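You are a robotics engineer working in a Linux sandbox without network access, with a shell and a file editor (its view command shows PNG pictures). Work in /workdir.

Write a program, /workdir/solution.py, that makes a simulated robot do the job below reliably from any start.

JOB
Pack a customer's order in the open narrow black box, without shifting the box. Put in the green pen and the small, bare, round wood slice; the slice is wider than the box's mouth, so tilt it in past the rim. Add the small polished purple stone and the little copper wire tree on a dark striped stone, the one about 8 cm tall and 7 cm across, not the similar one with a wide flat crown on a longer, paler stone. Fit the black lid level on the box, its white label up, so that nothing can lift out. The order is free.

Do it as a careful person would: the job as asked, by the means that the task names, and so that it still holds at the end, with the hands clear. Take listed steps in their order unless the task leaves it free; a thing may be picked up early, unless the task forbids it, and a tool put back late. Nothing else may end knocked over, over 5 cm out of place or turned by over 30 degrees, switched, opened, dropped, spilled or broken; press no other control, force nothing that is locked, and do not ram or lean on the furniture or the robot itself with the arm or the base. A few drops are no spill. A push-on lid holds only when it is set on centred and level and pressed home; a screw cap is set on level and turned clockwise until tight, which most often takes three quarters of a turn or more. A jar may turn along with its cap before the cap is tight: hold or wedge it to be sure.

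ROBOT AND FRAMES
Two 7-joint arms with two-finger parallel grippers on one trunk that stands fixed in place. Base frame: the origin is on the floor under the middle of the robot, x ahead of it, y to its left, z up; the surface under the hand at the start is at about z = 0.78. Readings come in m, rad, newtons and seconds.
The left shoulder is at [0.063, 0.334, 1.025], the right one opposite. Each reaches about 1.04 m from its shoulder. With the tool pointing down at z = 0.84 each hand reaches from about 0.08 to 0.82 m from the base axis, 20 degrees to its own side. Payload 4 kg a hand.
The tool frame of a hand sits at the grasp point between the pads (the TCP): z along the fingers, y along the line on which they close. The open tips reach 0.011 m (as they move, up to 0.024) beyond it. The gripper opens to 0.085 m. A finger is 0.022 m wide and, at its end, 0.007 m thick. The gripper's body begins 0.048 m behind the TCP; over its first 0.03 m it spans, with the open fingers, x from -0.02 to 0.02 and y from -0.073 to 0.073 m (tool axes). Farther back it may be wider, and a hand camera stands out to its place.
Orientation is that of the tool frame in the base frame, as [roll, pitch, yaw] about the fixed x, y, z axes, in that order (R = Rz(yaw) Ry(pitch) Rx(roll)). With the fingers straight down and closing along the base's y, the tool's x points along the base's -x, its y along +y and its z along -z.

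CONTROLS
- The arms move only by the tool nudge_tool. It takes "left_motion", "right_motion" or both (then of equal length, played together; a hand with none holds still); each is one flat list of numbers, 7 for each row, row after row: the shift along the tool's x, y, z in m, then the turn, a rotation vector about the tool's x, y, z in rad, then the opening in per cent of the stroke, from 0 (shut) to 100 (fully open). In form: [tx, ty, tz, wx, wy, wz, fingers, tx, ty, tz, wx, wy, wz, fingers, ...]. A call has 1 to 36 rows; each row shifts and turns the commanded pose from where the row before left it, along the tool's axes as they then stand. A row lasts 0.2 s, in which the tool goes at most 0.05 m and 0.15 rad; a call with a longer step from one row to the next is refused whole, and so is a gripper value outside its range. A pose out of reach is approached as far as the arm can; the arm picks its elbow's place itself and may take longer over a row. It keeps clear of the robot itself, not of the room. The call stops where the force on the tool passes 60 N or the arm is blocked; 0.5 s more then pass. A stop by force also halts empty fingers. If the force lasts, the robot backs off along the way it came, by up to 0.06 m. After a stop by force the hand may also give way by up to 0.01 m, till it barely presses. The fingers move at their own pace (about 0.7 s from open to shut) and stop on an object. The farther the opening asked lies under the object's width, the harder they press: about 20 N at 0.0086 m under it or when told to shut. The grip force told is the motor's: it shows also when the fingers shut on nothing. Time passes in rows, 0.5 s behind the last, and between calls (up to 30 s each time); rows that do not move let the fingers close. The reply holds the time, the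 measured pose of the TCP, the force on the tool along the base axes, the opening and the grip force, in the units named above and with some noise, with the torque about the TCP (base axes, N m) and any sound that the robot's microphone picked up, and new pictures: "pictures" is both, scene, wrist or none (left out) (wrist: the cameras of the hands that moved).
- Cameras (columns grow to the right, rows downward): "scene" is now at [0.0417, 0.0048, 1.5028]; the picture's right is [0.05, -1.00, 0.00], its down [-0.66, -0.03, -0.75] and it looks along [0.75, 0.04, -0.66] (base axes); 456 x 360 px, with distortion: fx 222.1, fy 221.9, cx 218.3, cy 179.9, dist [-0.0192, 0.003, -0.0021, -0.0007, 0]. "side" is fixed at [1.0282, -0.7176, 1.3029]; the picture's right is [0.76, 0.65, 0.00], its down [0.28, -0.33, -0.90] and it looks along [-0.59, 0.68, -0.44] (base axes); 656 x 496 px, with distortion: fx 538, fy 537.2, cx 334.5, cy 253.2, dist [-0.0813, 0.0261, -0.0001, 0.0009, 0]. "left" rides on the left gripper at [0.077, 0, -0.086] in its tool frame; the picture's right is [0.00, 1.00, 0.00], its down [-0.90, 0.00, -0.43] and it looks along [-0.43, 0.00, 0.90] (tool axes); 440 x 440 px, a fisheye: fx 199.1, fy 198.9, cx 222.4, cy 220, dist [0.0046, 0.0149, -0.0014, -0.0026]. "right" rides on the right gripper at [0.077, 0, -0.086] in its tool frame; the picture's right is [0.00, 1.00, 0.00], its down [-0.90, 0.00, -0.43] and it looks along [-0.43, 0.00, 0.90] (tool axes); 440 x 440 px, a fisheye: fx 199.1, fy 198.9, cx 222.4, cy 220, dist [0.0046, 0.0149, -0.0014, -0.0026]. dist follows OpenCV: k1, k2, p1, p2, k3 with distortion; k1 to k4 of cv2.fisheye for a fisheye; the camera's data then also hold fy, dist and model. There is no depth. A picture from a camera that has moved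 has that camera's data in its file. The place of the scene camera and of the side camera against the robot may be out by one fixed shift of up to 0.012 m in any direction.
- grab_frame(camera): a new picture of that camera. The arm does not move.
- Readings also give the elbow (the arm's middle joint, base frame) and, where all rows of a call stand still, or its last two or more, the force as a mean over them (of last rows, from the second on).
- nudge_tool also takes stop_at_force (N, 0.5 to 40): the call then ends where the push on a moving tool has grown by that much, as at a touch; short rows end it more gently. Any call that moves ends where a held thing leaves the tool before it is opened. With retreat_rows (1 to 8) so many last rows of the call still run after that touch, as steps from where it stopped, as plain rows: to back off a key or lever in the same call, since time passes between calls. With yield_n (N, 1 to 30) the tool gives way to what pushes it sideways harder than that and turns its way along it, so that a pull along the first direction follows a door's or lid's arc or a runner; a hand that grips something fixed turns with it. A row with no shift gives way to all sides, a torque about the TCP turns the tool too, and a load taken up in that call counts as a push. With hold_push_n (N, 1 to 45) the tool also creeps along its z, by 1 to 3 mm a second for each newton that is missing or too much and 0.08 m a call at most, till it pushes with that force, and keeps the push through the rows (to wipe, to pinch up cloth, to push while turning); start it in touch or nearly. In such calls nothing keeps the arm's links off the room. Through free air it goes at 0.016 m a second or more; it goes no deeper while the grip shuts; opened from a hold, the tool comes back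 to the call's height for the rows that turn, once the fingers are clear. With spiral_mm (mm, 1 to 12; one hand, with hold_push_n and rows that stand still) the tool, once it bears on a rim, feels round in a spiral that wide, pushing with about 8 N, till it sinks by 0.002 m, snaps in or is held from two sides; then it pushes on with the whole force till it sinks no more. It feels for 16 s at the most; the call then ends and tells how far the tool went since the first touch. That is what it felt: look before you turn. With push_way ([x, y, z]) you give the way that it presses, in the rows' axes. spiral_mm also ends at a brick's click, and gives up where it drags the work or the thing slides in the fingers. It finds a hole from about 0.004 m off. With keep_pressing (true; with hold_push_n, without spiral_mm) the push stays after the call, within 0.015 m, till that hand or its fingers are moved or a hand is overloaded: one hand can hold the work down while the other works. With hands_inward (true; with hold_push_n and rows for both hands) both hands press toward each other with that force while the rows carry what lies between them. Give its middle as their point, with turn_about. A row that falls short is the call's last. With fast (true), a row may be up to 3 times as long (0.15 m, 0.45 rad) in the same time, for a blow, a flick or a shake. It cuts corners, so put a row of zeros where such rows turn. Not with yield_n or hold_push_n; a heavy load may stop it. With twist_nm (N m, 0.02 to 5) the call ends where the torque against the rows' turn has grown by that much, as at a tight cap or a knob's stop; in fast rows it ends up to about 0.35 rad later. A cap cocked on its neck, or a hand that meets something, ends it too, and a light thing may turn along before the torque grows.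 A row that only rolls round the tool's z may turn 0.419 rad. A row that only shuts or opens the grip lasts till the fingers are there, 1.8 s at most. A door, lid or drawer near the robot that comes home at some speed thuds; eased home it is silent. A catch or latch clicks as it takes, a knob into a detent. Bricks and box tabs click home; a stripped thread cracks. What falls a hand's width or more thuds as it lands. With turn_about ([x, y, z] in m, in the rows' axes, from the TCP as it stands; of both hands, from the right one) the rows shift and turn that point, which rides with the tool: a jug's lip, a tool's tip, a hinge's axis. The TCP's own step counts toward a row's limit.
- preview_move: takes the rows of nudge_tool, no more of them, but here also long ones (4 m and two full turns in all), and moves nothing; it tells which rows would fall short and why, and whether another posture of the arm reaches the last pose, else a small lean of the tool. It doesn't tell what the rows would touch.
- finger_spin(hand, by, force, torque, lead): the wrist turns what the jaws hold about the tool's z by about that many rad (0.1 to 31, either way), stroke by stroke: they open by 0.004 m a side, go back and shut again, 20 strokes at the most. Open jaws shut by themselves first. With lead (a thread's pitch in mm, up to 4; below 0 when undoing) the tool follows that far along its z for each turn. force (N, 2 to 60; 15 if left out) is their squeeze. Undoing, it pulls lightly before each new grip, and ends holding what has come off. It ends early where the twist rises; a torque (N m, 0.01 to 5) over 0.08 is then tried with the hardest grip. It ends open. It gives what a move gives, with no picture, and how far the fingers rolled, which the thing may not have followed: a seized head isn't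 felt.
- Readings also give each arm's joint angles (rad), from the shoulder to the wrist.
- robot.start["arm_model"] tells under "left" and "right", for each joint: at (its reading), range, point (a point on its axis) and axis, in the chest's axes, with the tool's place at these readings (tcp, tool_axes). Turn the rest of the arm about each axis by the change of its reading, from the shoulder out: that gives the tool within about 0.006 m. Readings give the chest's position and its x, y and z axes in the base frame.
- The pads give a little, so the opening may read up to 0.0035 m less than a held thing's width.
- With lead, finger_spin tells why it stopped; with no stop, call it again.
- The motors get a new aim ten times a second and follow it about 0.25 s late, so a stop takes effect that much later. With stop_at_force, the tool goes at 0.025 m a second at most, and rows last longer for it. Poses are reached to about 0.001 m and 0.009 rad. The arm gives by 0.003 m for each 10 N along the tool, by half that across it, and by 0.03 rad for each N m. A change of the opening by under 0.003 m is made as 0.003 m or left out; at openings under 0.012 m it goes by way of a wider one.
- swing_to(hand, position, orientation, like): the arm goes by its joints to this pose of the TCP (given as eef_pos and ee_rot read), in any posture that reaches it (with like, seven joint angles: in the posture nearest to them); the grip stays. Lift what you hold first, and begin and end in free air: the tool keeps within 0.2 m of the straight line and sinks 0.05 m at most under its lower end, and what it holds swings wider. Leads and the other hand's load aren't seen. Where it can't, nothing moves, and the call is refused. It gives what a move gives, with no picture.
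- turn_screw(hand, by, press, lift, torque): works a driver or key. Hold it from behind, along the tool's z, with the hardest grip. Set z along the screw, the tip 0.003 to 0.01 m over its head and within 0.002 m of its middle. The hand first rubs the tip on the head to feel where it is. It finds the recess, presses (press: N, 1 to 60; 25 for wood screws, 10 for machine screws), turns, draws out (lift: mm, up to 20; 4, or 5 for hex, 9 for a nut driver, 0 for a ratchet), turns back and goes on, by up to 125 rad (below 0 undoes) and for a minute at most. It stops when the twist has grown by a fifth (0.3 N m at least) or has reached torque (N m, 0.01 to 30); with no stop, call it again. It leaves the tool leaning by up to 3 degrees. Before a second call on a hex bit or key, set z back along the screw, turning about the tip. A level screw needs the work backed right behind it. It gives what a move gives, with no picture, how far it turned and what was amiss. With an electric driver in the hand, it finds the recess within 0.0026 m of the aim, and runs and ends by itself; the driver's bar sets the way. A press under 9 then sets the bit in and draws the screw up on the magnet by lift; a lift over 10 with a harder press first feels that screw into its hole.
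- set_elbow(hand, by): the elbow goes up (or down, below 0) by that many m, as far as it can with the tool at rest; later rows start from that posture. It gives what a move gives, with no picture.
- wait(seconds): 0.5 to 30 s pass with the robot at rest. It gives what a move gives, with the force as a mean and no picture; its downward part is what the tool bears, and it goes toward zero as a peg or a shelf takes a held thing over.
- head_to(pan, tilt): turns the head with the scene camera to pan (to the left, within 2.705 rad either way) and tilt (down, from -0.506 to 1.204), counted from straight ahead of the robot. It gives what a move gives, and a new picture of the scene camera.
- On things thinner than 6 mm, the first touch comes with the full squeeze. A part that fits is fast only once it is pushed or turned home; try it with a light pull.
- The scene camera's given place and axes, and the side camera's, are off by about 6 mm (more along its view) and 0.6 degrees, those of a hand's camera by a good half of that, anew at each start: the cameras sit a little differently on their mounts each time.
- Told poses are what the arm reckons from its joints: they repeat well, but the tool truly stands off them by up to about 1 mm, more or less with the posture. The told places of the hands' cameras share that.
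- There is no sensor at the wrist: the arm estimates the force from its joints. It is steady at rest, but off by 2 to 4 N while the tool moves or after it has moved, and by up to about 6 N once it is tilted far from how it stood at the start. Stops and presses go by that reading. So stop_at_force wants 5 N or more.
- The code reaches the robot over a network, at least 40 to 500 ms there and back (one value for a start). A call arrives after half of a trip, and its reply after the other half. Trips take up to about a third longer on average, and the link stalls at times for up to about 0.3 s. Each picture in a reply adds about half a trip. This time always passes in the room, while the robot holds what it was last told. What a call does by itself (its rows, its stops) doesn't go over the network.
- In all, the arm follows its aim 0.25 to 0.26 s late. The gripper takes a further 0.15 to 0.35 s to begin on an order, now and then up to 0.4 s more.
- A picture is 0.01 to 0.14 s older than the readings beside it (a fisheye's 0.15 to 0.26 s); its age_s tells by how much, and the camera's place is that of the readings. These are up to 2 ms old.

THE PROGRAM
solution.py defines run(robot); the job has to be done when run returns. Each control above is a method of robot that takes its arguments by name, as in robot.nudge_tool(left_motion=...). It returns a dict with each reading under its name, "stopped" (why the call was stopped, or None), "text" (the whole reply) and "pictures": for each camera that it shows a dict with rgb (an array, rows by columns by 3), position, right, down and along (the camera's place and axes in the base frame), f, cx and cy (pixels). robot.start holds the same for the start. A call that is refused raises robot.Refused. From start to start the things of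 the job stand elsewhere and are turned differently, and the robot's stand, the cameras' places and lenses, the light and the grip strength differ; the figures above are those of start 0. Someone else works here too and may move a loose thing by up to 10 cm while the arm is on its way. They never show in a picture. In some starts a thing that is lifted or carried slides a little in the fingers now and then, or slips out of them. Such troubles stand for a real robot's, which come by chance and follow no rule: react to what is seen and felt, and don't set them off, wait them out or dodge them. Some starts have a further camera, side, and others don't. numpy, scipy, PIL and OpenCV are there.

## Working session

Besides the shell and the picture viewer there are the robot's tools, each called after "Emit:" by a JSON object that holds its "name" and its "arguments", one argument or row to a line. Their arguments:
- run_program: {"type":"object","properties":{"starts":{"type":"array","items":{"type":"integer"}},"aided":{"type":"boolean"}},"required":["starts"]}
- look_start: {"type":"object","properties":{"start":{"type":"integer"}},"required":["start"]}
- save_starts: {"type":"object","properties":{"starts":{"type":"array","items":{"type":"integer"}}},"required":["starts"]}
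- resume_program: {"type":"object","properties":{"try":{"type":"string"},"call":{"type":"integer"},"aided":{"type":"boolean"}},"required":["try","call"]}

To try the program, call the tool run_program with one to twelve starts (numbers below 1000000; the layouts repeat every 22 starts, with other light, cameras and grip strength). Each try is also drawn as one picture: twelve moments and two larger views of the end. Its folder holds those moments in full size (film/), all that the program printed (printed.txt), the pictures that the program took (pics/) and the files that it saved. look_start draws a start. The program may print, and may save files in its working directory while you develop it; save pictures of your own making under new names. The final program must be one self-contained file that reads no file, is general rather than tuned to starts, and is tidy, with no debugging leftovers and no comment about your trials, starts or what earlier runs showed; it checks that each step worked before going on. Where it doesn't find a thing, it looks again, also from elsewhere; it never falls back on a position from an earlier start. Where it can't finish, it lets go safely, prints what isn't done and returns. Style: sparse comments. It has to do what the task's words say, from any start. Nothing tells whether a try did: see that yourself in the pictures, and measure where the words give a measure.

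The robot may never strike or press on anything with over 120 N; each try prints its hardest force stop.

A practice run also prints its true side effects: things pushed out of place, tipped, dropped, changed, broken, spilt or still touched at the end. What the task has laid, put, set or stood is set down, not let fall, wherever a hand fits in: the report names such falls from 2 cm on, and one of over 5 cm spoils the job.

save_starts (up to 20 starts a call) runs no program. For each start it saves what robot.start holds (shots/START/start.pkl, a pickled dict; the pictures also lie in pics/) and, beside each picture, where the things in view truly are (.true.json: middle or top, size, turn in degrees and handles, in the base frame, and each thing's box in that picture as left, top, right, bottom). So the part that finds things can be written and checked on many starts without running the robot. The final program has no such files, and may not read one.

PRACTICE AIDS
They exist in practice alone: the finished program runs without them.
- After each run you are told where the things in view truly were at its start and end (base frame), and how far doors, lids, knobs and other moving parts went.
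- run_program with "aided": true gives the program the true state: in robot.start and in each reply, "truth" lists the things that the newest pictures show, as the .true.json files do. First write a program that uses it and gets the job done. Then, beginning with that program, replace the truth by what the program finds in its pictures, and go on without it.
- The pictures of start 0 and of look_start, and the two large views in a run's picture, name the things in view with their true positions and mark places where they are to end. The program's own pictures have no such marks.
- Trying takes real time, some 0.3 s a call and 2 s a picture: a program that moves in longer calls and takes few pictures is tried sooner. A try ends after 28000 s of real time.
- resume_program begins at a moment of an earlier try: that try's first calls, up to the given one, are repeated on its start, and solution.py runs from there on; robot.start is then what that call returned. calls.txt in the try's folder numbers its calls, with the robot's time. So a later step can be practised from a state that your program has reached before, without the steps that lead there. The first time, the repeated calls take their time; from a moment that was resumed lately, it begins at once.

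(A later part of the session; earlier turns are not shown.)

View /workdir/v/side_a.png

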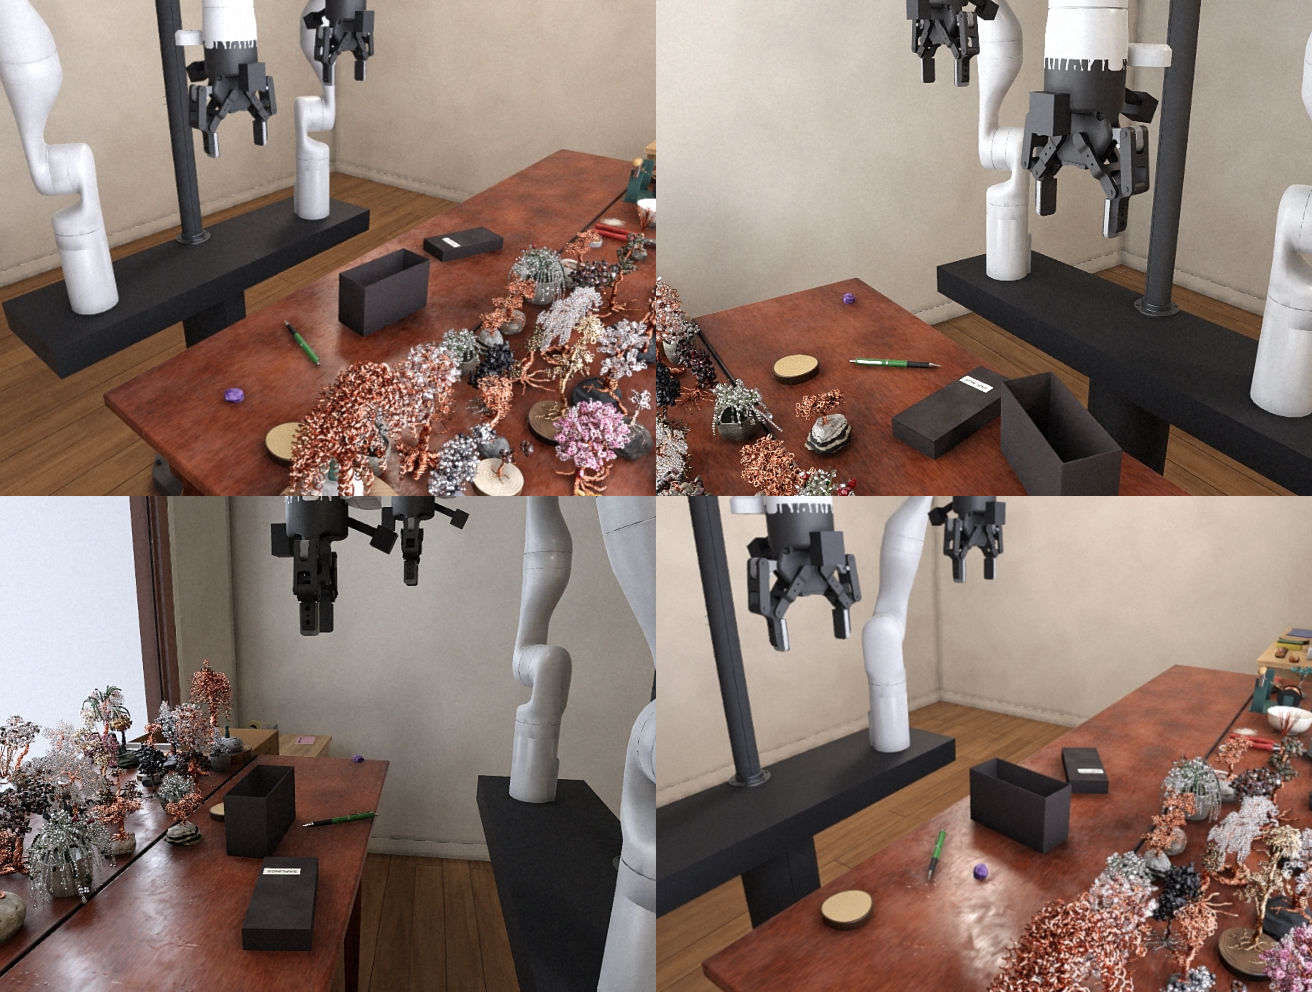

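View /workdir/v/side_c.png

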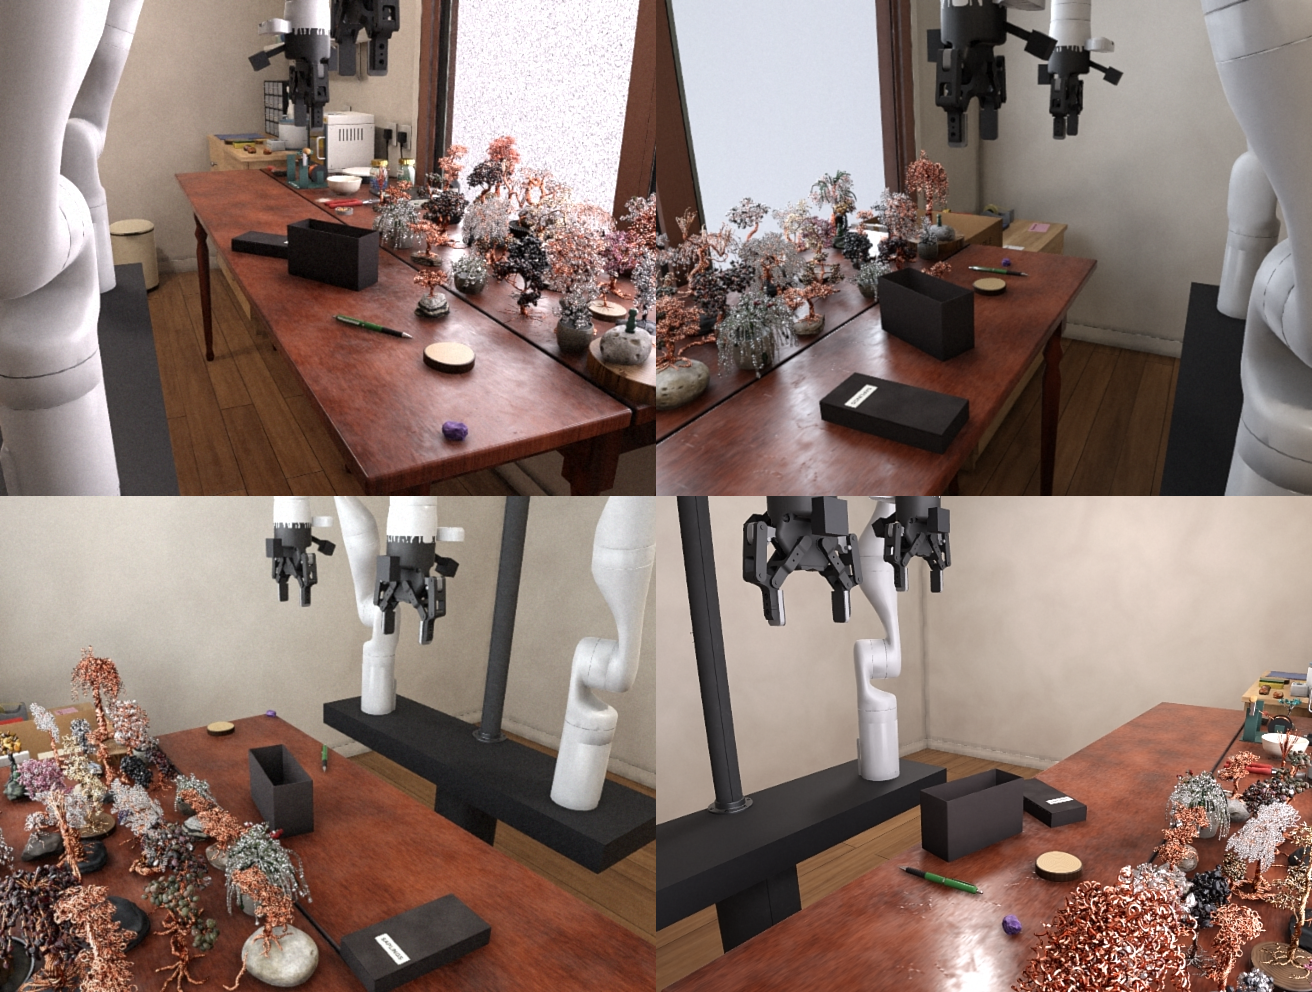

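```bash
cd /workdir; cat > lib0.py <<'E'
import numpy as np, cv2, pickle
from scipy.spatial.transform import Rotation as Rot

def Rz(a): return Rot.from_rotvec([0,0,a]).as_matrix()
def Rx(a): return Rot.from_rotvec([a,0,0]).as_matrix()
def Ry(a): return Rot.from_rotvec([0,a,0]).as_matrix()
DOWN=np.diag([-1.,1,-1])
CAM=np.array([0.077,0,-0.086])
class Bot:
    def __init__(s,robot):
        s.r=robot; s.last=robot.start; s.grip={'left':100.,'right':100.}; s.log=[]
    def pose(s,h):
        return np.array(s.last[h+'_eef_pos'],float), Rot.from_euler('xyz',s.last[h+'_ee_rot']).as_matrix()
    def rows(s,p,R,p1,R1,g,step=0.04,turn=0.13):
        rv=Rot.from_matrix(R.T@R1).as_rotvec()
        n=int(max(1,np.ceil(np.linalg.norm(p1-p)/step),np.ceil(np.linalg.norm(rv)/turn)))
        out=[]
        for i in range(n):
            Ri=R@Rot.from_rotvec(rv*i/n).as_matrix()
            out.append([*(Ri.T@(p1-p)/n),*(rv/n),g])
        return out
    def move(s,h,p1,R1=None,g=None,step=0.04,turn=0.13,still=0,**kw):
        p,R=s.pose(h)
        if R1 is None: R1=R
        if g is not None: s.grip[h]=g
        rows=s.rows(p,R,np.array(p1,float),R1,s.grip[h],step,turn)+[[0]*6+[s.grip[h]]]*still
        for i in range(0,len(rows),36):
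            s.last=s.r.nudge_tool(**{h+'_motion':[float(x) for r in rows[i:i+36] for x in r]},**kw)
            if s.last['stopped']: break
        q,Q=s.pose(h)
        print(h,'t=%.1f'%s.last['time'],'err',np.round((q-p1)*1000,1),np.round(Rot.from_matrix(Q@R1.T).as_rotvec(),3),'F',s.last[h+'_wrist_force'],'gap',s.last[h+'_finger_gap'],s.last[h+'_gripper_force'],s.last['stopped'],np.round(s.last[h+'_joint angles'],2))
        return s.last
    def shot(s,cam,tag=''):
        r=s.r.grab_frame(camera=cam)
        d=dict(r['pictures'][cam]); d['tag']=tag; d['cam']=cam; d['truth']=r.get('truth')
        if cam in('left','right'): d['pose']=s.pose(cam); d['gap']=s.last[cam+'_finger_gap']
        s.log.append(d)
        return d
    def save(s):
        pickle.dump(s.log,open('log.pkl','wb'))
E
cat > prog.py <<'E'
def run(robot):
    b=Bot(robot)
    T={t['name']:t for t in robot.start['truth']}
    print(robot.start['truth'])
    b.move('left',[0.3,0.5,1.15],DOWN)
    c=np.array(T['little copper tree']['centre'])
    h='right'
    def look(c,yaw,elev,dist):
        # camera looks at c from azimuth yaw
        R=Rz(yaw)@Ry(-(np.pi/2-elev-0.446))@DOWN
        al=R@np.array([-0.43,0,0.903])
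        d=R@Ry(0.25)@np.array([-0.43,0,0.903])
        return c-d*dist-R@CAM,R
    for yaw,elev,dist in [(0,1.0,0.2),(0,0.6,0.2),(0,0.35,0.2),(0.7,0.5,0.2),(1.4,0.6,0.2),(1.4,1.2,0.2),(0.7,1.2,0.2),(0,1.7,0.2)]:
        p,R=look(c,yaw,elev,dist)
        print(p)
        p[2]=max(p[2],0.92)
        b.move(h,p,R,still=1)
        b.shot(h,'tree')
    print(b.last['text'])
    b.move(h,[0.5,0,1.05],DOWN)
    for n in ['small wood slice','pen','tumbled amethyst','black packing box lid']:
        c=np.array(T[n]['centre'])
        b.move(h,[c[0]+0.04,c[1],0.92],DOWN,still=1)
        b.shot(h,n)
    b.move(h,[0.5,0.1,1.05],DOWN)
    b.move(h,[0.4,-0.3,1.1],DOWN)
    c=np.array(T['black packing box']['centre'])
    h='left'
    b.move(h,[c[0]+0.04,c[1],0.95],DOWN,still=1)
    b.shot(h,'box')
    b.move(h,[c[0]+0.04,c[1],0.95],DOWN,g=0,still=4)
    b.shot(h,'box'); b.shot('side')
    b.save()
E
cat lib0.py prog.py > solution.py
```

```text
(no output)
```

Emit:
{"name": "run_program", "arguments": {
  "starts": [1],
  "aided": true
}}

```text
start 1: the program ran to its end; ended at 50 s after 33 calls; force stops 0; side effects: none; picture: runs/003_start1/film.png
truly, at the start (base frame, m): pen middle [0.502, -0.057, 0.785], turned 137.0 degrees; black packing box middle [0.492, 0.283, 0.828], turned -17.0 degrees; small wood slice middle [0.63, -0.13, 0.787], turned 175.0 degrees; little copper tree middle [0.665, 0.058, 0.82], turned 1.0 degrees; tumbled amethyst middle [0.45, -0.321, 0.787], turned -99.0 degrees; black packing box lid middle [0.5, 0.111, 0.794], turned -78.0 degrees; trailing bead plant middle [0.753, 0.253, 0.837], turned -90.0 degrees; flat copper tree middle [0.758, 0.139, 0.821], turned -90.0 degrees; lacy copper tree middle [0.801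, 0.361, 0.846], turned -90.0 degrees
truly, at the end (base frame, m): pen middle [0.502, -0.057, 0.785], turned 137.0 degrees; black packing box middle [0.492, 0.283, 0.828], turned -17.0 degrees; small wood slice middle [0.63, -0.13, 0.787], turned 175.0 degrees; little copper tree middle [0.665, 0.058, 0.82], turned 1.0 degrees; tumbled amethyst middle [0.45, -0.321, 0.787], turned -99.0 degrees; black packing box lid middle [0.5, 0.111, 0.794], turned -78.0 degrees; trailing bead plant middle [0.753, 0.253, 0.837], turned -90.0 degrees; flat copper tree middle [0.758, 0.139, 0.821], turned -90.0 degrees; lacy copper tree middle [0.801, 0.361, 0.846], turned -90.0 degrees; mixed chip tree middle [0.86, 0.233, 0.843], turned -90.0 degrees; olive pebble tree middle [0.888, 0.334, 0.85], turned -90.0 degrees; lime bead wisteria middle [0.862, 0.106, 0.85], turned -90.0 degrees; small bead plant middle [0.742, -0.035, 0.815], turned -90.0 degrees; tree pendant in its resin mould middle [0.755, 0.605, 0.786], turned -90.0 degrees; bronze bead tree middle [0.848, 0.013, 0.82], turned -90.0 degrees; jade carving middle [0.77, -0.358, 0.854], turned -90.0 degrees
9] [ 0.324 -0.263  0.259] F [-1.3, 0.5, -0.3] gap 0.0852 0.1 None [ 0.13  1.37 -1.84  0.9   1.59  1.56  3.05]
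[0.75716604 0.058      0.89165391]
right t=23.3 err [-83.4  -6.3   9.5] [ 0.441 -0.79   0.834] F [-1.3, -0.1, -0.7] gap 0.0852 0.0 None [ 0.18  1.4  -1.95  0.8   1.69  1.66  3.06]
time: 23.3
left_eef_pos: [0.2999, 0.4997, 1.1502]
left_ee_rot: [3.141, 0.0, -3.141]
left_wrist_force: [0.3, -1.0, -0.4]
left_torque: [0.28, -0.02, 0.0]
left_finger_gap: 0.0852
left_gripper_force: 0.1
left_joint angles: [-1.817, 0.536, -1.96, 1.548, 0.506, 1.787, 3.061]
left_elbow: [-0.005, 0.5301, 1.389]
right_eef_pos: [0.6738, 0.0517, 0.9295]
right_ee_rot: [3.091, 0.3, -2.241]
right_wrist_force: [-1.3, -0.1, -0.7]
right_torque: [-0.01, -0.22, 0.07]
right_finger_gap: 0.0852
right_gripper_force: 0.0
right_joint angles: [0.18, 1.405, -1.95, 0.803, 1.691, 1.655, 3.056]
right_elbow: [0.4701, -0.27, 1.0999]
right hand out of reach, approached as far as the arm can: row 1 (row 1: joint 7 at its end (1 is at the shoulder); short by 0.004 m and 0.052 rad)
right joints allow a turn about the tool's z of: [6.109, 0.0]
chest position: [-0.0001, 0.0001, 1.0247]
chest axes: [[1.0, 0.0, 0.0], [0.0, 1.0, 0.0], [0.0, 0.0, 1.0]]
head pan, tilt: [0.244, 1.056]
right t=26.2 err [ 0.1 -0.9  0.1] [-0.004 -0.007 -0.002] F [-0.5, 1.0, -0.2] gap 0.0852 0.0 None [ 0.17  0.95 -1.48  1.    1.    1.83  1.93]
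right t=28.6 err [ 0.1  1.1 -1.5] [0.001 0.005 0.002] F [-0.6, 0.2, -0.8] gap 0.0852 0.1 None [-0.02  1.21 -1.4   0.8   1.19  1.71  2.37]
right t=30.9 err [-0.3  0.   0.5] [0.    0.002 0.002] F [-1.0, -0.7, -0.9] gap 0.0852 0.1 None [-0.03  1.11 -1.44  1.26  1.09  1.59  1.94]
right t=33.8 err [-0.1 -0.3 -0.1] [0.002 0.004 0.004] F [-0.9, 0.4, 0.2] gap 0.0852 0.0 None [-0.74  1.08 -1.64  1.73  1.08  1.56  2.14]
right t=37.6 err [ 1.9  0.1 -0.7] [ 0.002 -0.002  0.002] F [-1.4, -0.1, -0.1] gap 0.0852 0.0 None [ 0.44  1.2  -1.34  0.73  1.15  1.69  1.99]
right t=39.9 err [-0.1  0.6  0.6] [-0.001 -0.002 -0.006] F [-1.0, -0.4, -0.2] gap 0.0852 0.0 None [ 0.51  1.02 -1.36  0.59  1.09  1.91  2.01]
right t=42.9 err [-0.4  0.   0.7] [ 0.002 -0.003 -0.004] F [-0.4, -0.6, -1.0] gap 0.0852 0.1 None [-0.88  0.74 -1.92  1.59  0.71  1.78  2.17]
left t=46.0 err [ 0.  -0.2 -0.4] [0.001 0.    0.001] F [0.7, -0.8, -0.9] gap 0.0852 0.0 None [-0.55  0.79 -1.21  1.53  0.75  1.35  2.41]
left t=49.2 err [ 0.2 -0.2  1. ] [0.001 0.    0.001] F [0.6, -1.0, -1.1] gap 0.0 18.2 None [-0.55  0.79 -1.21  1.53  0.75  1.35  2.41]
```

```bash
cd /workdir; ls -R runs/003_start1 | head -60; head -20 runs/003_start1/printed.txt | cut -c1-220; head -5 runs/003_start1/calls.txt | cut -c1-200
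```

```text
runs/003_start1:
calls.txt
film
film.png
log.pkl
pics
printed.txt
solution.py

runs/003_start1/film:
00_0s.png
01_7s.png
02_13s.png
03_13s.png
04_18s.png
05_23s.png
06_29s.png
07_34s.png
08_40s.png
09_40s.png
10_46s.png
11_50s.png

runs/003_start1/pics:
000_left.json
000_left.png
000_right.json
000_right.png
000_scene.json
000_scene.png
000_side.json
000_side.png
004_right.json
004_right.png
006_right.json
006_right.png
008_right.json
008_right.png
011_right.json
011_right.png
014_right.json
014_right.png
016_right.json
016_right.png
018_right.json
018_right.png
021_right.json
021_right.png
025_right.json
025_right.png
027_right.json
027_right.png
030_right.json
030_right.png
032_right.json
032_right.png
038_left.json
038_left.png
040_left.json
040_left.png
[{'name': 'pen', 'centre': [0.502, -0.057, 0.785], 'size': [0.142, 0.012, 0.01], 'yaw': 137.0, 'tilt': 0, 'foot_top_z': [0.78, 0.79]}, {'name': 'black packing box', 'centre': [0.492, 0.283, 0.828], 'size': [0.067, 0.162,
left t=2.8 err [-0.9  0.3  0.4] [-0.002 -0.005  0.001] F [0.6, -1.9, -1.0] gap 0.0852 0.1 None [-1.83  0.54 -1.97  1.55  0.51  1.78  3.06]
[0.68933176 0.058      0.93417893]
right t=7.4 err [-1.3 -1.3 -1.2] [ 0.004 -0.006 -0.001] F [-0.2, -0.5, -1.0] gap 0.0852 0.1 None [0.58 1.26 0.   0.02 0.07 1.74 2.58]
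[0.64294767 0.058      0.93464099]
right t=10.5 err [1.2 1.3 1.7] [0.001 0.003 0.001] F [-1.3, 1.0, -1.4] gap 0.0852 0.0 None [0.82 0.76 0.16 1.22 0.32 0.79 2.24]
[0.61527059 0.058      0.92562125]
right t=12.4 err [ 0.2 -0.4  0.2] [-0.001  0.006 -0.001] F [-2.5, 0.7, -2.9] gap 0.0852 0.0 None [1.18 0.75 0.55 1.56 0.5  0.41 1.88]
[0.63946409 0.0364914  0.9318667 ]
right t=15.1 err [-0.1  0.1  0.2] [-0.001 -0.005  0.003] F [-1.9, 0.4, -1.0] gap 0.0852 0.1 None [ 0.23  0.69 -0.47  1.54  0.52  0.38  2.91]
[0.66125183 0.03626853 0.93464099]
right t=18.1 err [-8.  -0.1 -1.3] [ 0.038 -0.022 -0.287] F [-0.7, -0.6, -1.7] gap 0.0852 0.1 None [-0.12  1.41 -1.83  1.28  1.54  1.3   3.06]
[0.67290867 0.10385356 0.92706898]
right t=19.7 err [-20.1 -66.3   5.7] [ 0.602 -0.21  -0.271] F [-0.5, -0.1, -1.2] gap 0.0852 0.1 None [-0.1   1.45 -1.9   1.28  1.61  1.36  3.05]
[0.70058856 0.08797583 0.92706898]
right t=21.7 err [-31.5 -34.4   3.9] [ 0.324 -0.263  0.259] F [-1.3, 0.5, -0.3] gap 0.0852 0.1 None [ 0.13  1.37 -1.84  0.9   1.59  1.56  3.05]
[0.75716604 0.058      0.89165391]
right t=23.3 err [-83.4  -6.3   9.5] [ 0.441 -0.79   0.834] F [-1.3, -0.1, -0.7] gap 0.0852 0.0 None [ 0.18  1.4  -1.95  0.8   1.69  1.66  3.06]
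time: 23.3
left_eef_pos: [0.2999, 0.4997, 1.1502]
1 2.8 s nudge_tool
2 7.4 s nudge_tool
3 7.8 s grab_frame
4 10.5 s nudge_tool
5 10.8 s grab_frame
```

View /workdir/runs/003_start1/film.png

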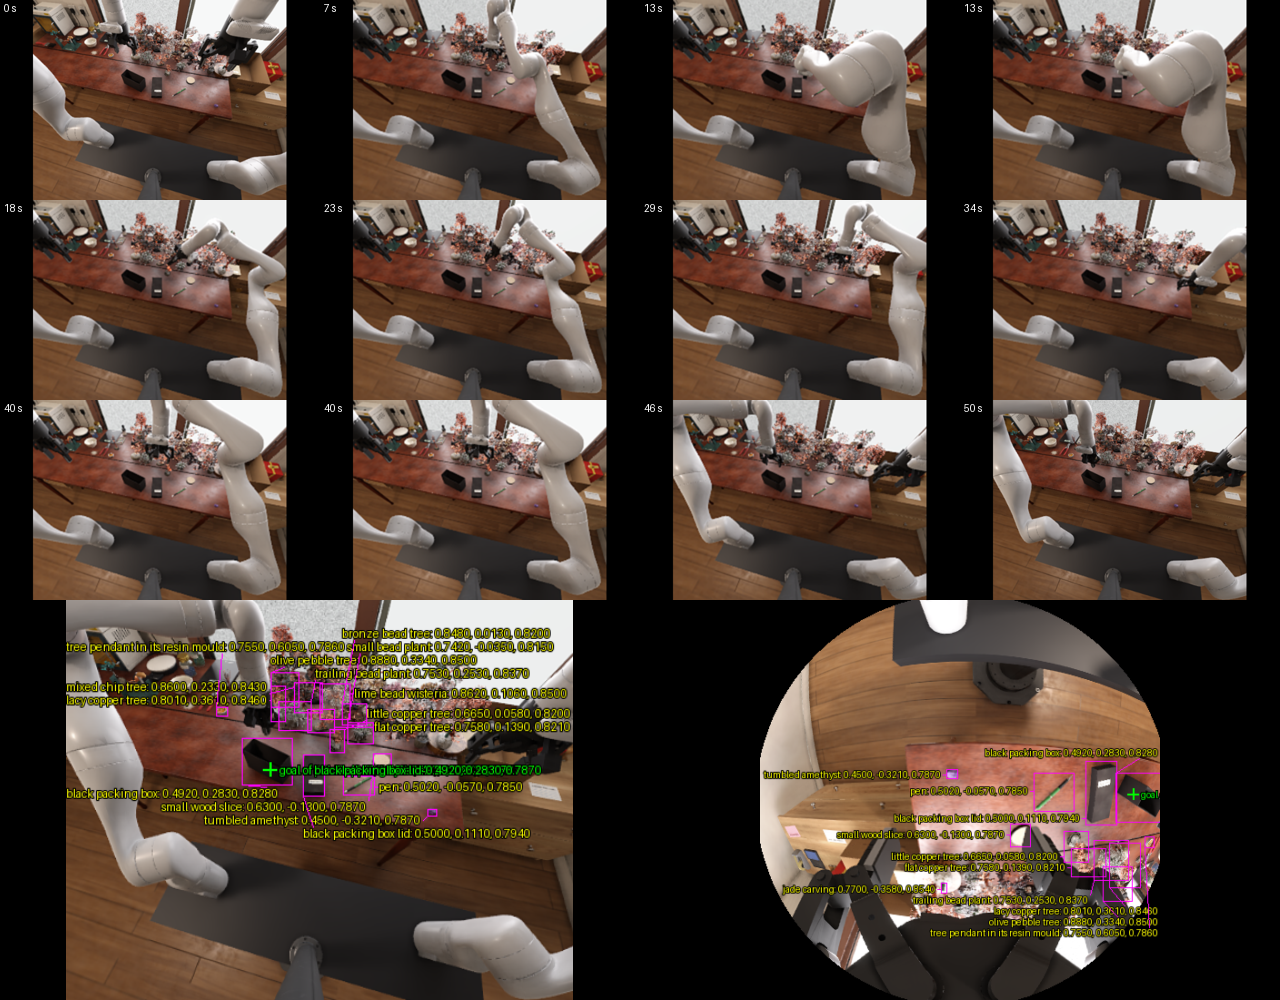

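```bash
cd /workdir; cat > mont.py <<'E'
import sys,cv2,numpy as np,pickle
def mont(ims,cols,out,scale=1):
    ims=[cv2.resize(i,None,fx=scale,fy=scale,interpolation=cv2.INTER_CUBIC) if scale!=1 else i for i in ims]
    h=max(i.shape[0] for i in ims); w=max(i.shape[1] for i in ims)
    rows=(len(ims)+cols-1)//cols
    o=np.zeros((rows*h,cols*w,3),np.uint8)
    for k,i in enumerate(ims):
        if i.ndim==2: i=np.dstack([i]*3)
        o[k//cols*h:k//cols*h+i.shape[0],k%cols*w:k%cols*w+i.shape[1]]=i
    cv2.imwrite(out,o[...,::-1])
E
python3 -c "
from mont import *
L=pickle.load(open('runs/003_start1/log.pkl','rb'))
mont([l['rgb'][100:330,110:340] for l in L[:8]],4,'v/a.png',1.7)
mont([l['rgb'] for l in L[8:14]],3,'v/b.png',1)
"
```

```text
(no output)
```

View /workdir/v/a.png

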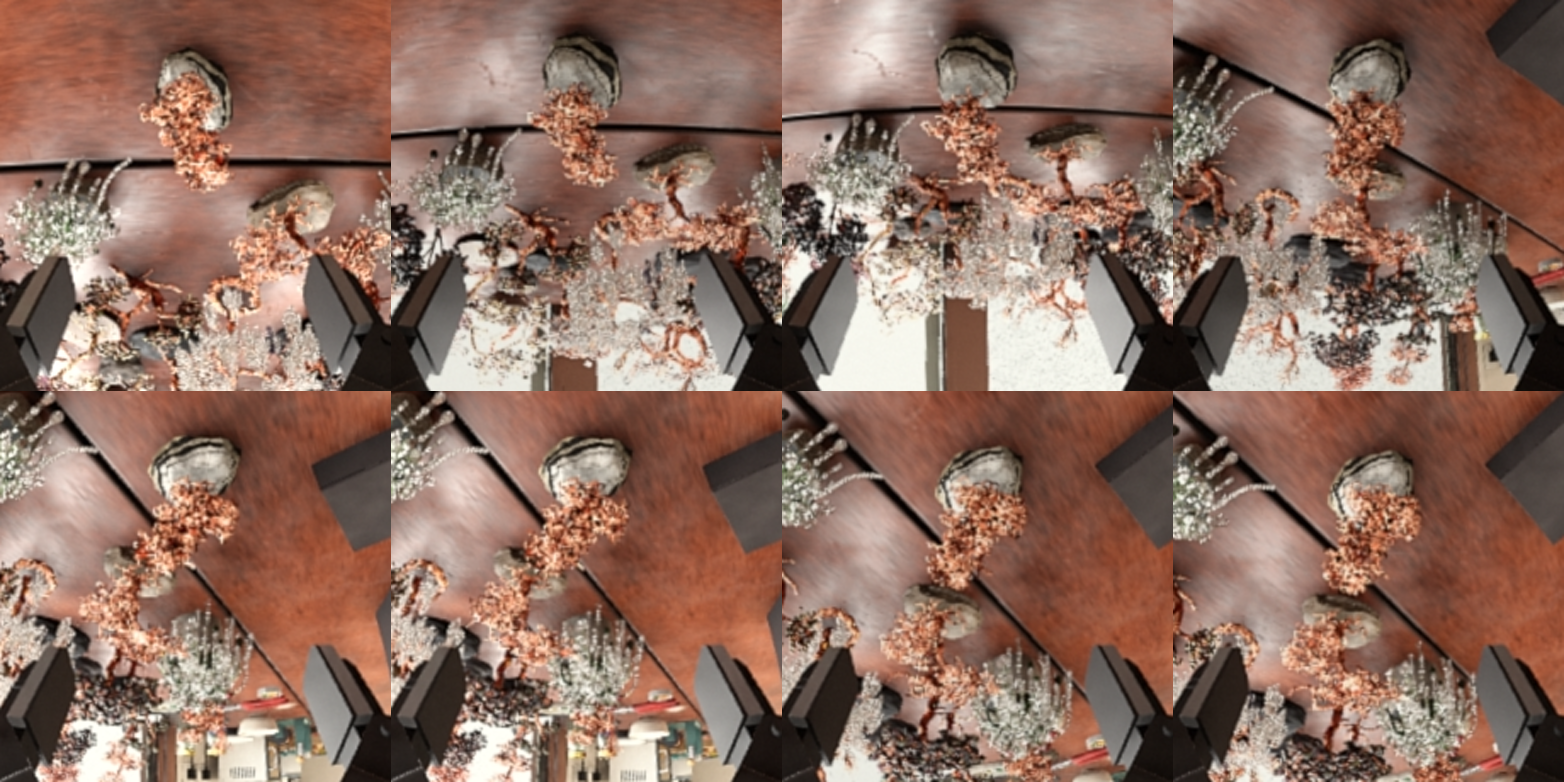

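View /workdir/v/b.png

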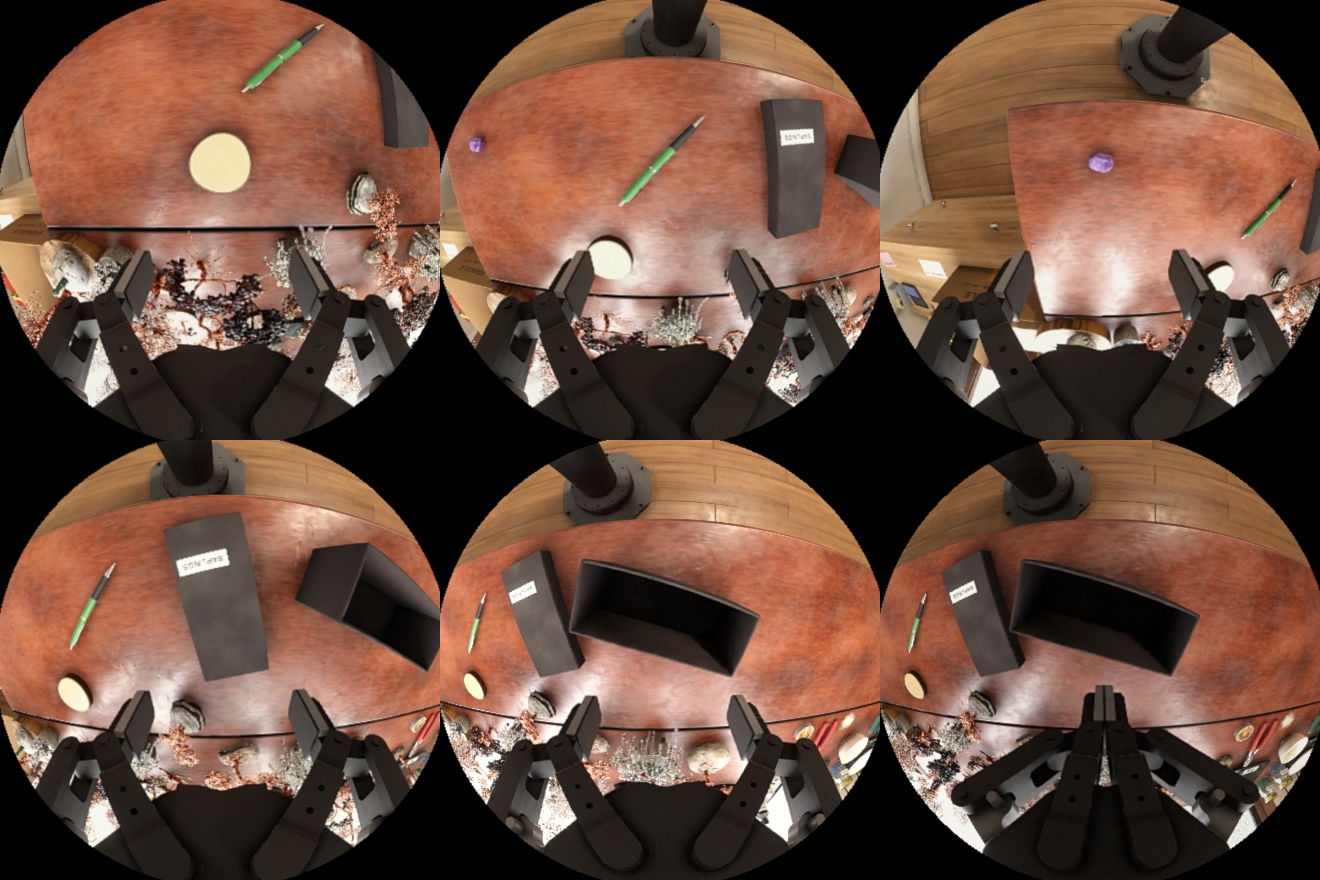

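```bash
cd /workdir; cat > t1.py <<'E'
import pickle,numpy as np
from scipy.spatial.transform import Rotation as Rot
for s in (0,1,2,3):
  d=pickle.load(open(f'shots/{s}/start.pkl','rb'))
  for h in('left','right'):
    m=d['arm_model'][h]; P=np.array(m['point']); A=np.array(m['axis']); R=np.array(m['tool_axes']).T
    S,E,W=P[1],P[3],P[5]; f=(W-E)/np.linalg.norm(W-E); z=R[:,2]
    a=np.cross(f,z); a/=np.linalg.norm(a)
    print(h,np.linalg.norm(E-S).round(4),np.linalg.norm(W-E).round(4),(R.T@(m['tcp']-W)).round(4),'q6',np.arccos(f@z).round(3),m['at'][5],'q7',np.arctan2(a@R[:,0],a@R[:,1]).round(3),m['at'][6], A[6]@z)
E
python3 t1.py
```

```text
left 0.4208 0.3145 [ 1.000e-04 -2.000e-04  3.095e-01] q6 1.69 1.69018 q7 -0.674 2.48814 1.00000136
right 0.4209 0.3145 [2.000e-04 1.000e-04 3.095e-01] q6 1.537 1.53048 q7 0.69 2.47174 -1.00001025
left 0.4207 0.3144 [ 0.000e+00 -2.000e-04  3.095e-01] q6 1.484 1.48091 q7 -0.297 2.86548 1.0000001
right 0.4207 0.3145 [1.000e-04 1.000e-04 3.095e-01] q6 1.773 1.77308 q7 0.628 2.53544 -1.00000109
left 0.4207 0.3144 [ 0.000e+00 -1.000e-04  3.095e-01] q6 1.575 1.57132 q7 -0.62 2.5419 1.00000877
right 0.4207 0.3145 [1.000e-04 1.000e-04 3.095e-01] q6 1.755 1.75493 q7 0.531 2.63196 -1.00000017
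left 0.4208 0.3145 [ 1.000e-04 -1.000e-04  3.095e-01] q6 1.736 1.73137 q7 -0.564 2.5981 1.00000001
right 0.4208 0.3145 [1.000e-04 2.000e-04 3.095e-01] q6 1.598 1.59418 q7 0.645 2.51729 -1.00000164
```

```bash
cd /workdir; cat > lib0.py <<'E'
import numpy as np, cv2, pickle
from scipy.spatial.transform import Rotation as Rot

def Rz(a): return Rot.from_rotvec([0,0,a]).as_matrix()
def Rx(a): return Rot.from_rotvec([a,0,0]).as_matrix()
def Ry(a): return Rot.from_rotvec([0,a,0]).as_matrix()
def unit(v): return v/np.linalg.norm(v)
DOWN=np.diag([-1.,1,-1])
CAM=np.array([0.077,0,-0.086])
SH={'left':np.array([0.063,0.334,1.025]),'right':np.array([0.063,-0.334,1.025])}
def arm(h,p,R,sw=0.7):
    S=SH[h]; W=p-0.3095*R[:,2]; d=np.linalg.norm(W-S); u=(W-S)/d
    dd=min(d,0.73); a=(dd*dd+0.4208**2-0.3145**2)/(2*dd); r=np.sqrt(max(0.4208**2-a*a,0))
    side=unit(np.cross([0,0,1],u)); up=np.cross(u,side)
    E=S+a*u+r*(np.cos(sw)*up+np.sin(sw)*side*(1 if h=='left' else -1))
    f=unit(W-E); ax=np.cross(f,R[:,2])
    return d,np.arccos(f@R[:,2]),np.arctan2(ax@R[:,0],ax@R[:,1])%(2*np.pi)
def split(R):
    z=R[:,2]; ax=np.cross([0,0,-1],z); n=np.linalg.norm(ax)
    sw=ax/n*np.arctan2(n,-z[2]) if n>1e-9 else np.zeros(3)
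    Y=Rot.from_rotvec(-sw).as_matrix()@R@DOWN
    return sw,np.arctan2(Y[1,0],Y[0,0])
def join(sw,yaw): return Rot.from_rotvec(sw).as_matrix()@Rz(yaw)@DOWN
def wrap(a): return (a+np.pi)%(2*np.pi)-np.pi
class Bot:
    def __init__(s,robot):
        s.r=robot; s.last=robot.start; s.grip={'left':100.,'right':100.}; s.log=[]
    def pose(s,h):
        return np.array(s.last[h+'_eef_pos'],float), Rot.from_euler('xyz',s.last[h+'_ee_rot']).as_matrix()
    def path(s,h,p1,R1,step,turn):
        p,R=s.pose(h); s0,y0=split(R); s1,y1=split(R1); dy=wrap(y1-y0)
        q7=s.last[h+'_joint angles'][6]; th0=np.pi+(q7 if h=='left' else -q7)
        if abs(dy)>0.3 or np.linalg.norm(p1-p)>0.1:
            th=[arm(h,p+(p1-p)*t,join(s0+(s1-s0)*t,y0+dy*t))[2] for t in np.linspace(0,1,20)]
            u=np.unwrap(th); end=th0+u[-1]-u[0]
            dy+=2*np.pi*np.round((end-th[-1])/(2*np.pi))
        n=int(max(1,np.ceil(np.linalg.norm(p1-p)/step),np.ceil((abs(dy)+np.linalg.norm(s1-s0))/turn)))
        return [(p+(p1-p)*t,join(s0+(s1-s0)*t,y0+dy*t)) for t in np.linspace(0,1,n+1)]
    def move(s,h,p1,R1=None,g=None,step=0.04,turn=0.14,still=0,quiet=False,**kw):
        p1=np.array(p1,float)
        if R1 is None: R1=s.pose(h)[1]
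        if g is not None: s.grip[h]=g
        P=s.path(h,p1,R1,step,turn)
        rows=[[*(A.T@(b-a)),*Rot.from_matrix(A.T@B).as_rotvec(),s.grip[h]] for (a,A),(b,B) in zip(P,P[1:])]+[[0]*6+[s.grip[h]]]*still
        for i in range(0,len(rows),36):
            s.last=s.r.nudge_tool(**{h+'_motion':[float(x) for r in rows[i:i+36] for x in r]},**kw)
            if s.last['stopped']: break
        q,Q=s.pose(h)
        if not quiet: print(h,'t=%.1f'%s.last['time'],'err',np.round((q-p1)*1000,1),np.round(Rot.from_matrix(Q@R1.T).as_rotvec(),3),'F',s.last[h+'_wrist_force'],'gap',s.last[h+'_finger_gap'],s.last[h+'_gripper_force'],s.last['stopped'],np.round(s.last[h+'_joint angles'],1))
        return s.last
    def shot(s,cam,tag=''):
        r=s.r.grab_frame(camera=cam)
        d=dict(r['pictures'][cam]); d['tag']=tag; d['cam']=cam; d['truth']=r.get('truth')
        d['poses']={h:s.pose(h) for h in SH}; d['gaps']={h:s.last[h+'_finger_gap'] for h in SH}
        s.log.append(d)
        return d
    def save(s):
        pickle.dump(s.log,open('log.pkl','wb'))
E
cat > prog.py <<'E'
def run(robot):
    b=Bot(robot)
    T={t['name']:t for t in robot.start['truth']}
    b.move('right',[0.3,-0.5,1.15],DOWN,quiet=True)
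    c=np.array(T['little copper tree']['centre'])
    def look(c,yaw,elev,dist):
        R=Rz(yaw)@Ry(-(np.pi/2-elev-0.446+0.45))@DOWN
        d=R@Ry(0.45)@np.array([-0.43,0,0.903])
        return c-d*dist-R@CAM,R
    for h in ('left',):
      for elev in (1.57,1.1,0.7):
        ys=np.arange(0,6.28,0.6) if elev<1.5 else np.arange(0,6.28,1.5)
        for yaw in (ys if elev!=1.1 else ys[::-1]):
            p,R=look(c,yaw,elev,0.16)
            d,q6,th=arm(h,p,R)
            if d>0.72 or q6>1.95 or q6<0.35 or not 0.45<th<5.85 : continue
            if p[2]<0.92: p[2]=0.92
            b.move(h,p,R,still=1)
            b.shot(h,'tree')
    b.save()
E
cat lib0.py prog.py > solution.py
python3 - <<'E'
exec(open('/workdir/lib0.py').read())
c=np.array([0.571,0.213,0.82])
def look(c,yaw,elev,dist):
        R=Rz(yaw)@Ry(-(np.pi/2-elev-0.446+0.45))@DOWN
        d=R@Ry(0.45)@np.array([-0.43,0,0.903])
        return c-d*dist-R@CAM,R,d
for e in (1.57,1.1,.7):
  for y in (0,1.5,3):
    p,R,d=look(c,y,e,0.16); print(e,y,(p-c).round(3),d.round(2),R[:,2].round(2),np.round(arm('left',p,R),2))
E
```

```text
1.57 0 [0.078 0.    0.074] [-0.  0. -1.] [ 0.  0. -1.] [0.62 1.34 5.66]
1.57 1.5 [0.005 0.077 0.074] [-0. -0. -1.] [ 0.  0. -1.] [0.55 1.22 4.14]
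1.57 3 [-0.077  0.011  0.074] [ 0. -0. -1.] [-0.  0. -1.] [0.48 1.14 2.37]
1.1 0 [0.035 0.    0.101] [ 0.45  0.   -0.89] [ 0.46  0.   -0.89] [0.45 0.89 4.99]
1.1 1.5 [0.003 0.035 0.101] [ 0.03  0.45 -0.89] [ 0.03  0.46 -0.89] [0.58 1.62 3.81]
1.1 3 [-0.035  0.005  0.101] [-0.45  0.06 -0.89] [-0.45  0.06 -0.89] [0.65 1.83 2.7 ]
0.7 0 [-0.007  0.     0.107] [ 0.76  0.   -0.65] [ 0.77  0.   -0.64] [0.31 1.08 4.09]
0.7 1.5 [-0.    -0.007  0.107] [ 0.05  0.76 -0.65] [ 0.05  0.77 -0.64] [0.62 1.97 3.72]
0.7 3 [ 0.007 -0.001  0.107] [-0.76  0.11 -0.65] [-0.76  0.11 -0.64] [0.77 2.47 2.91]
```

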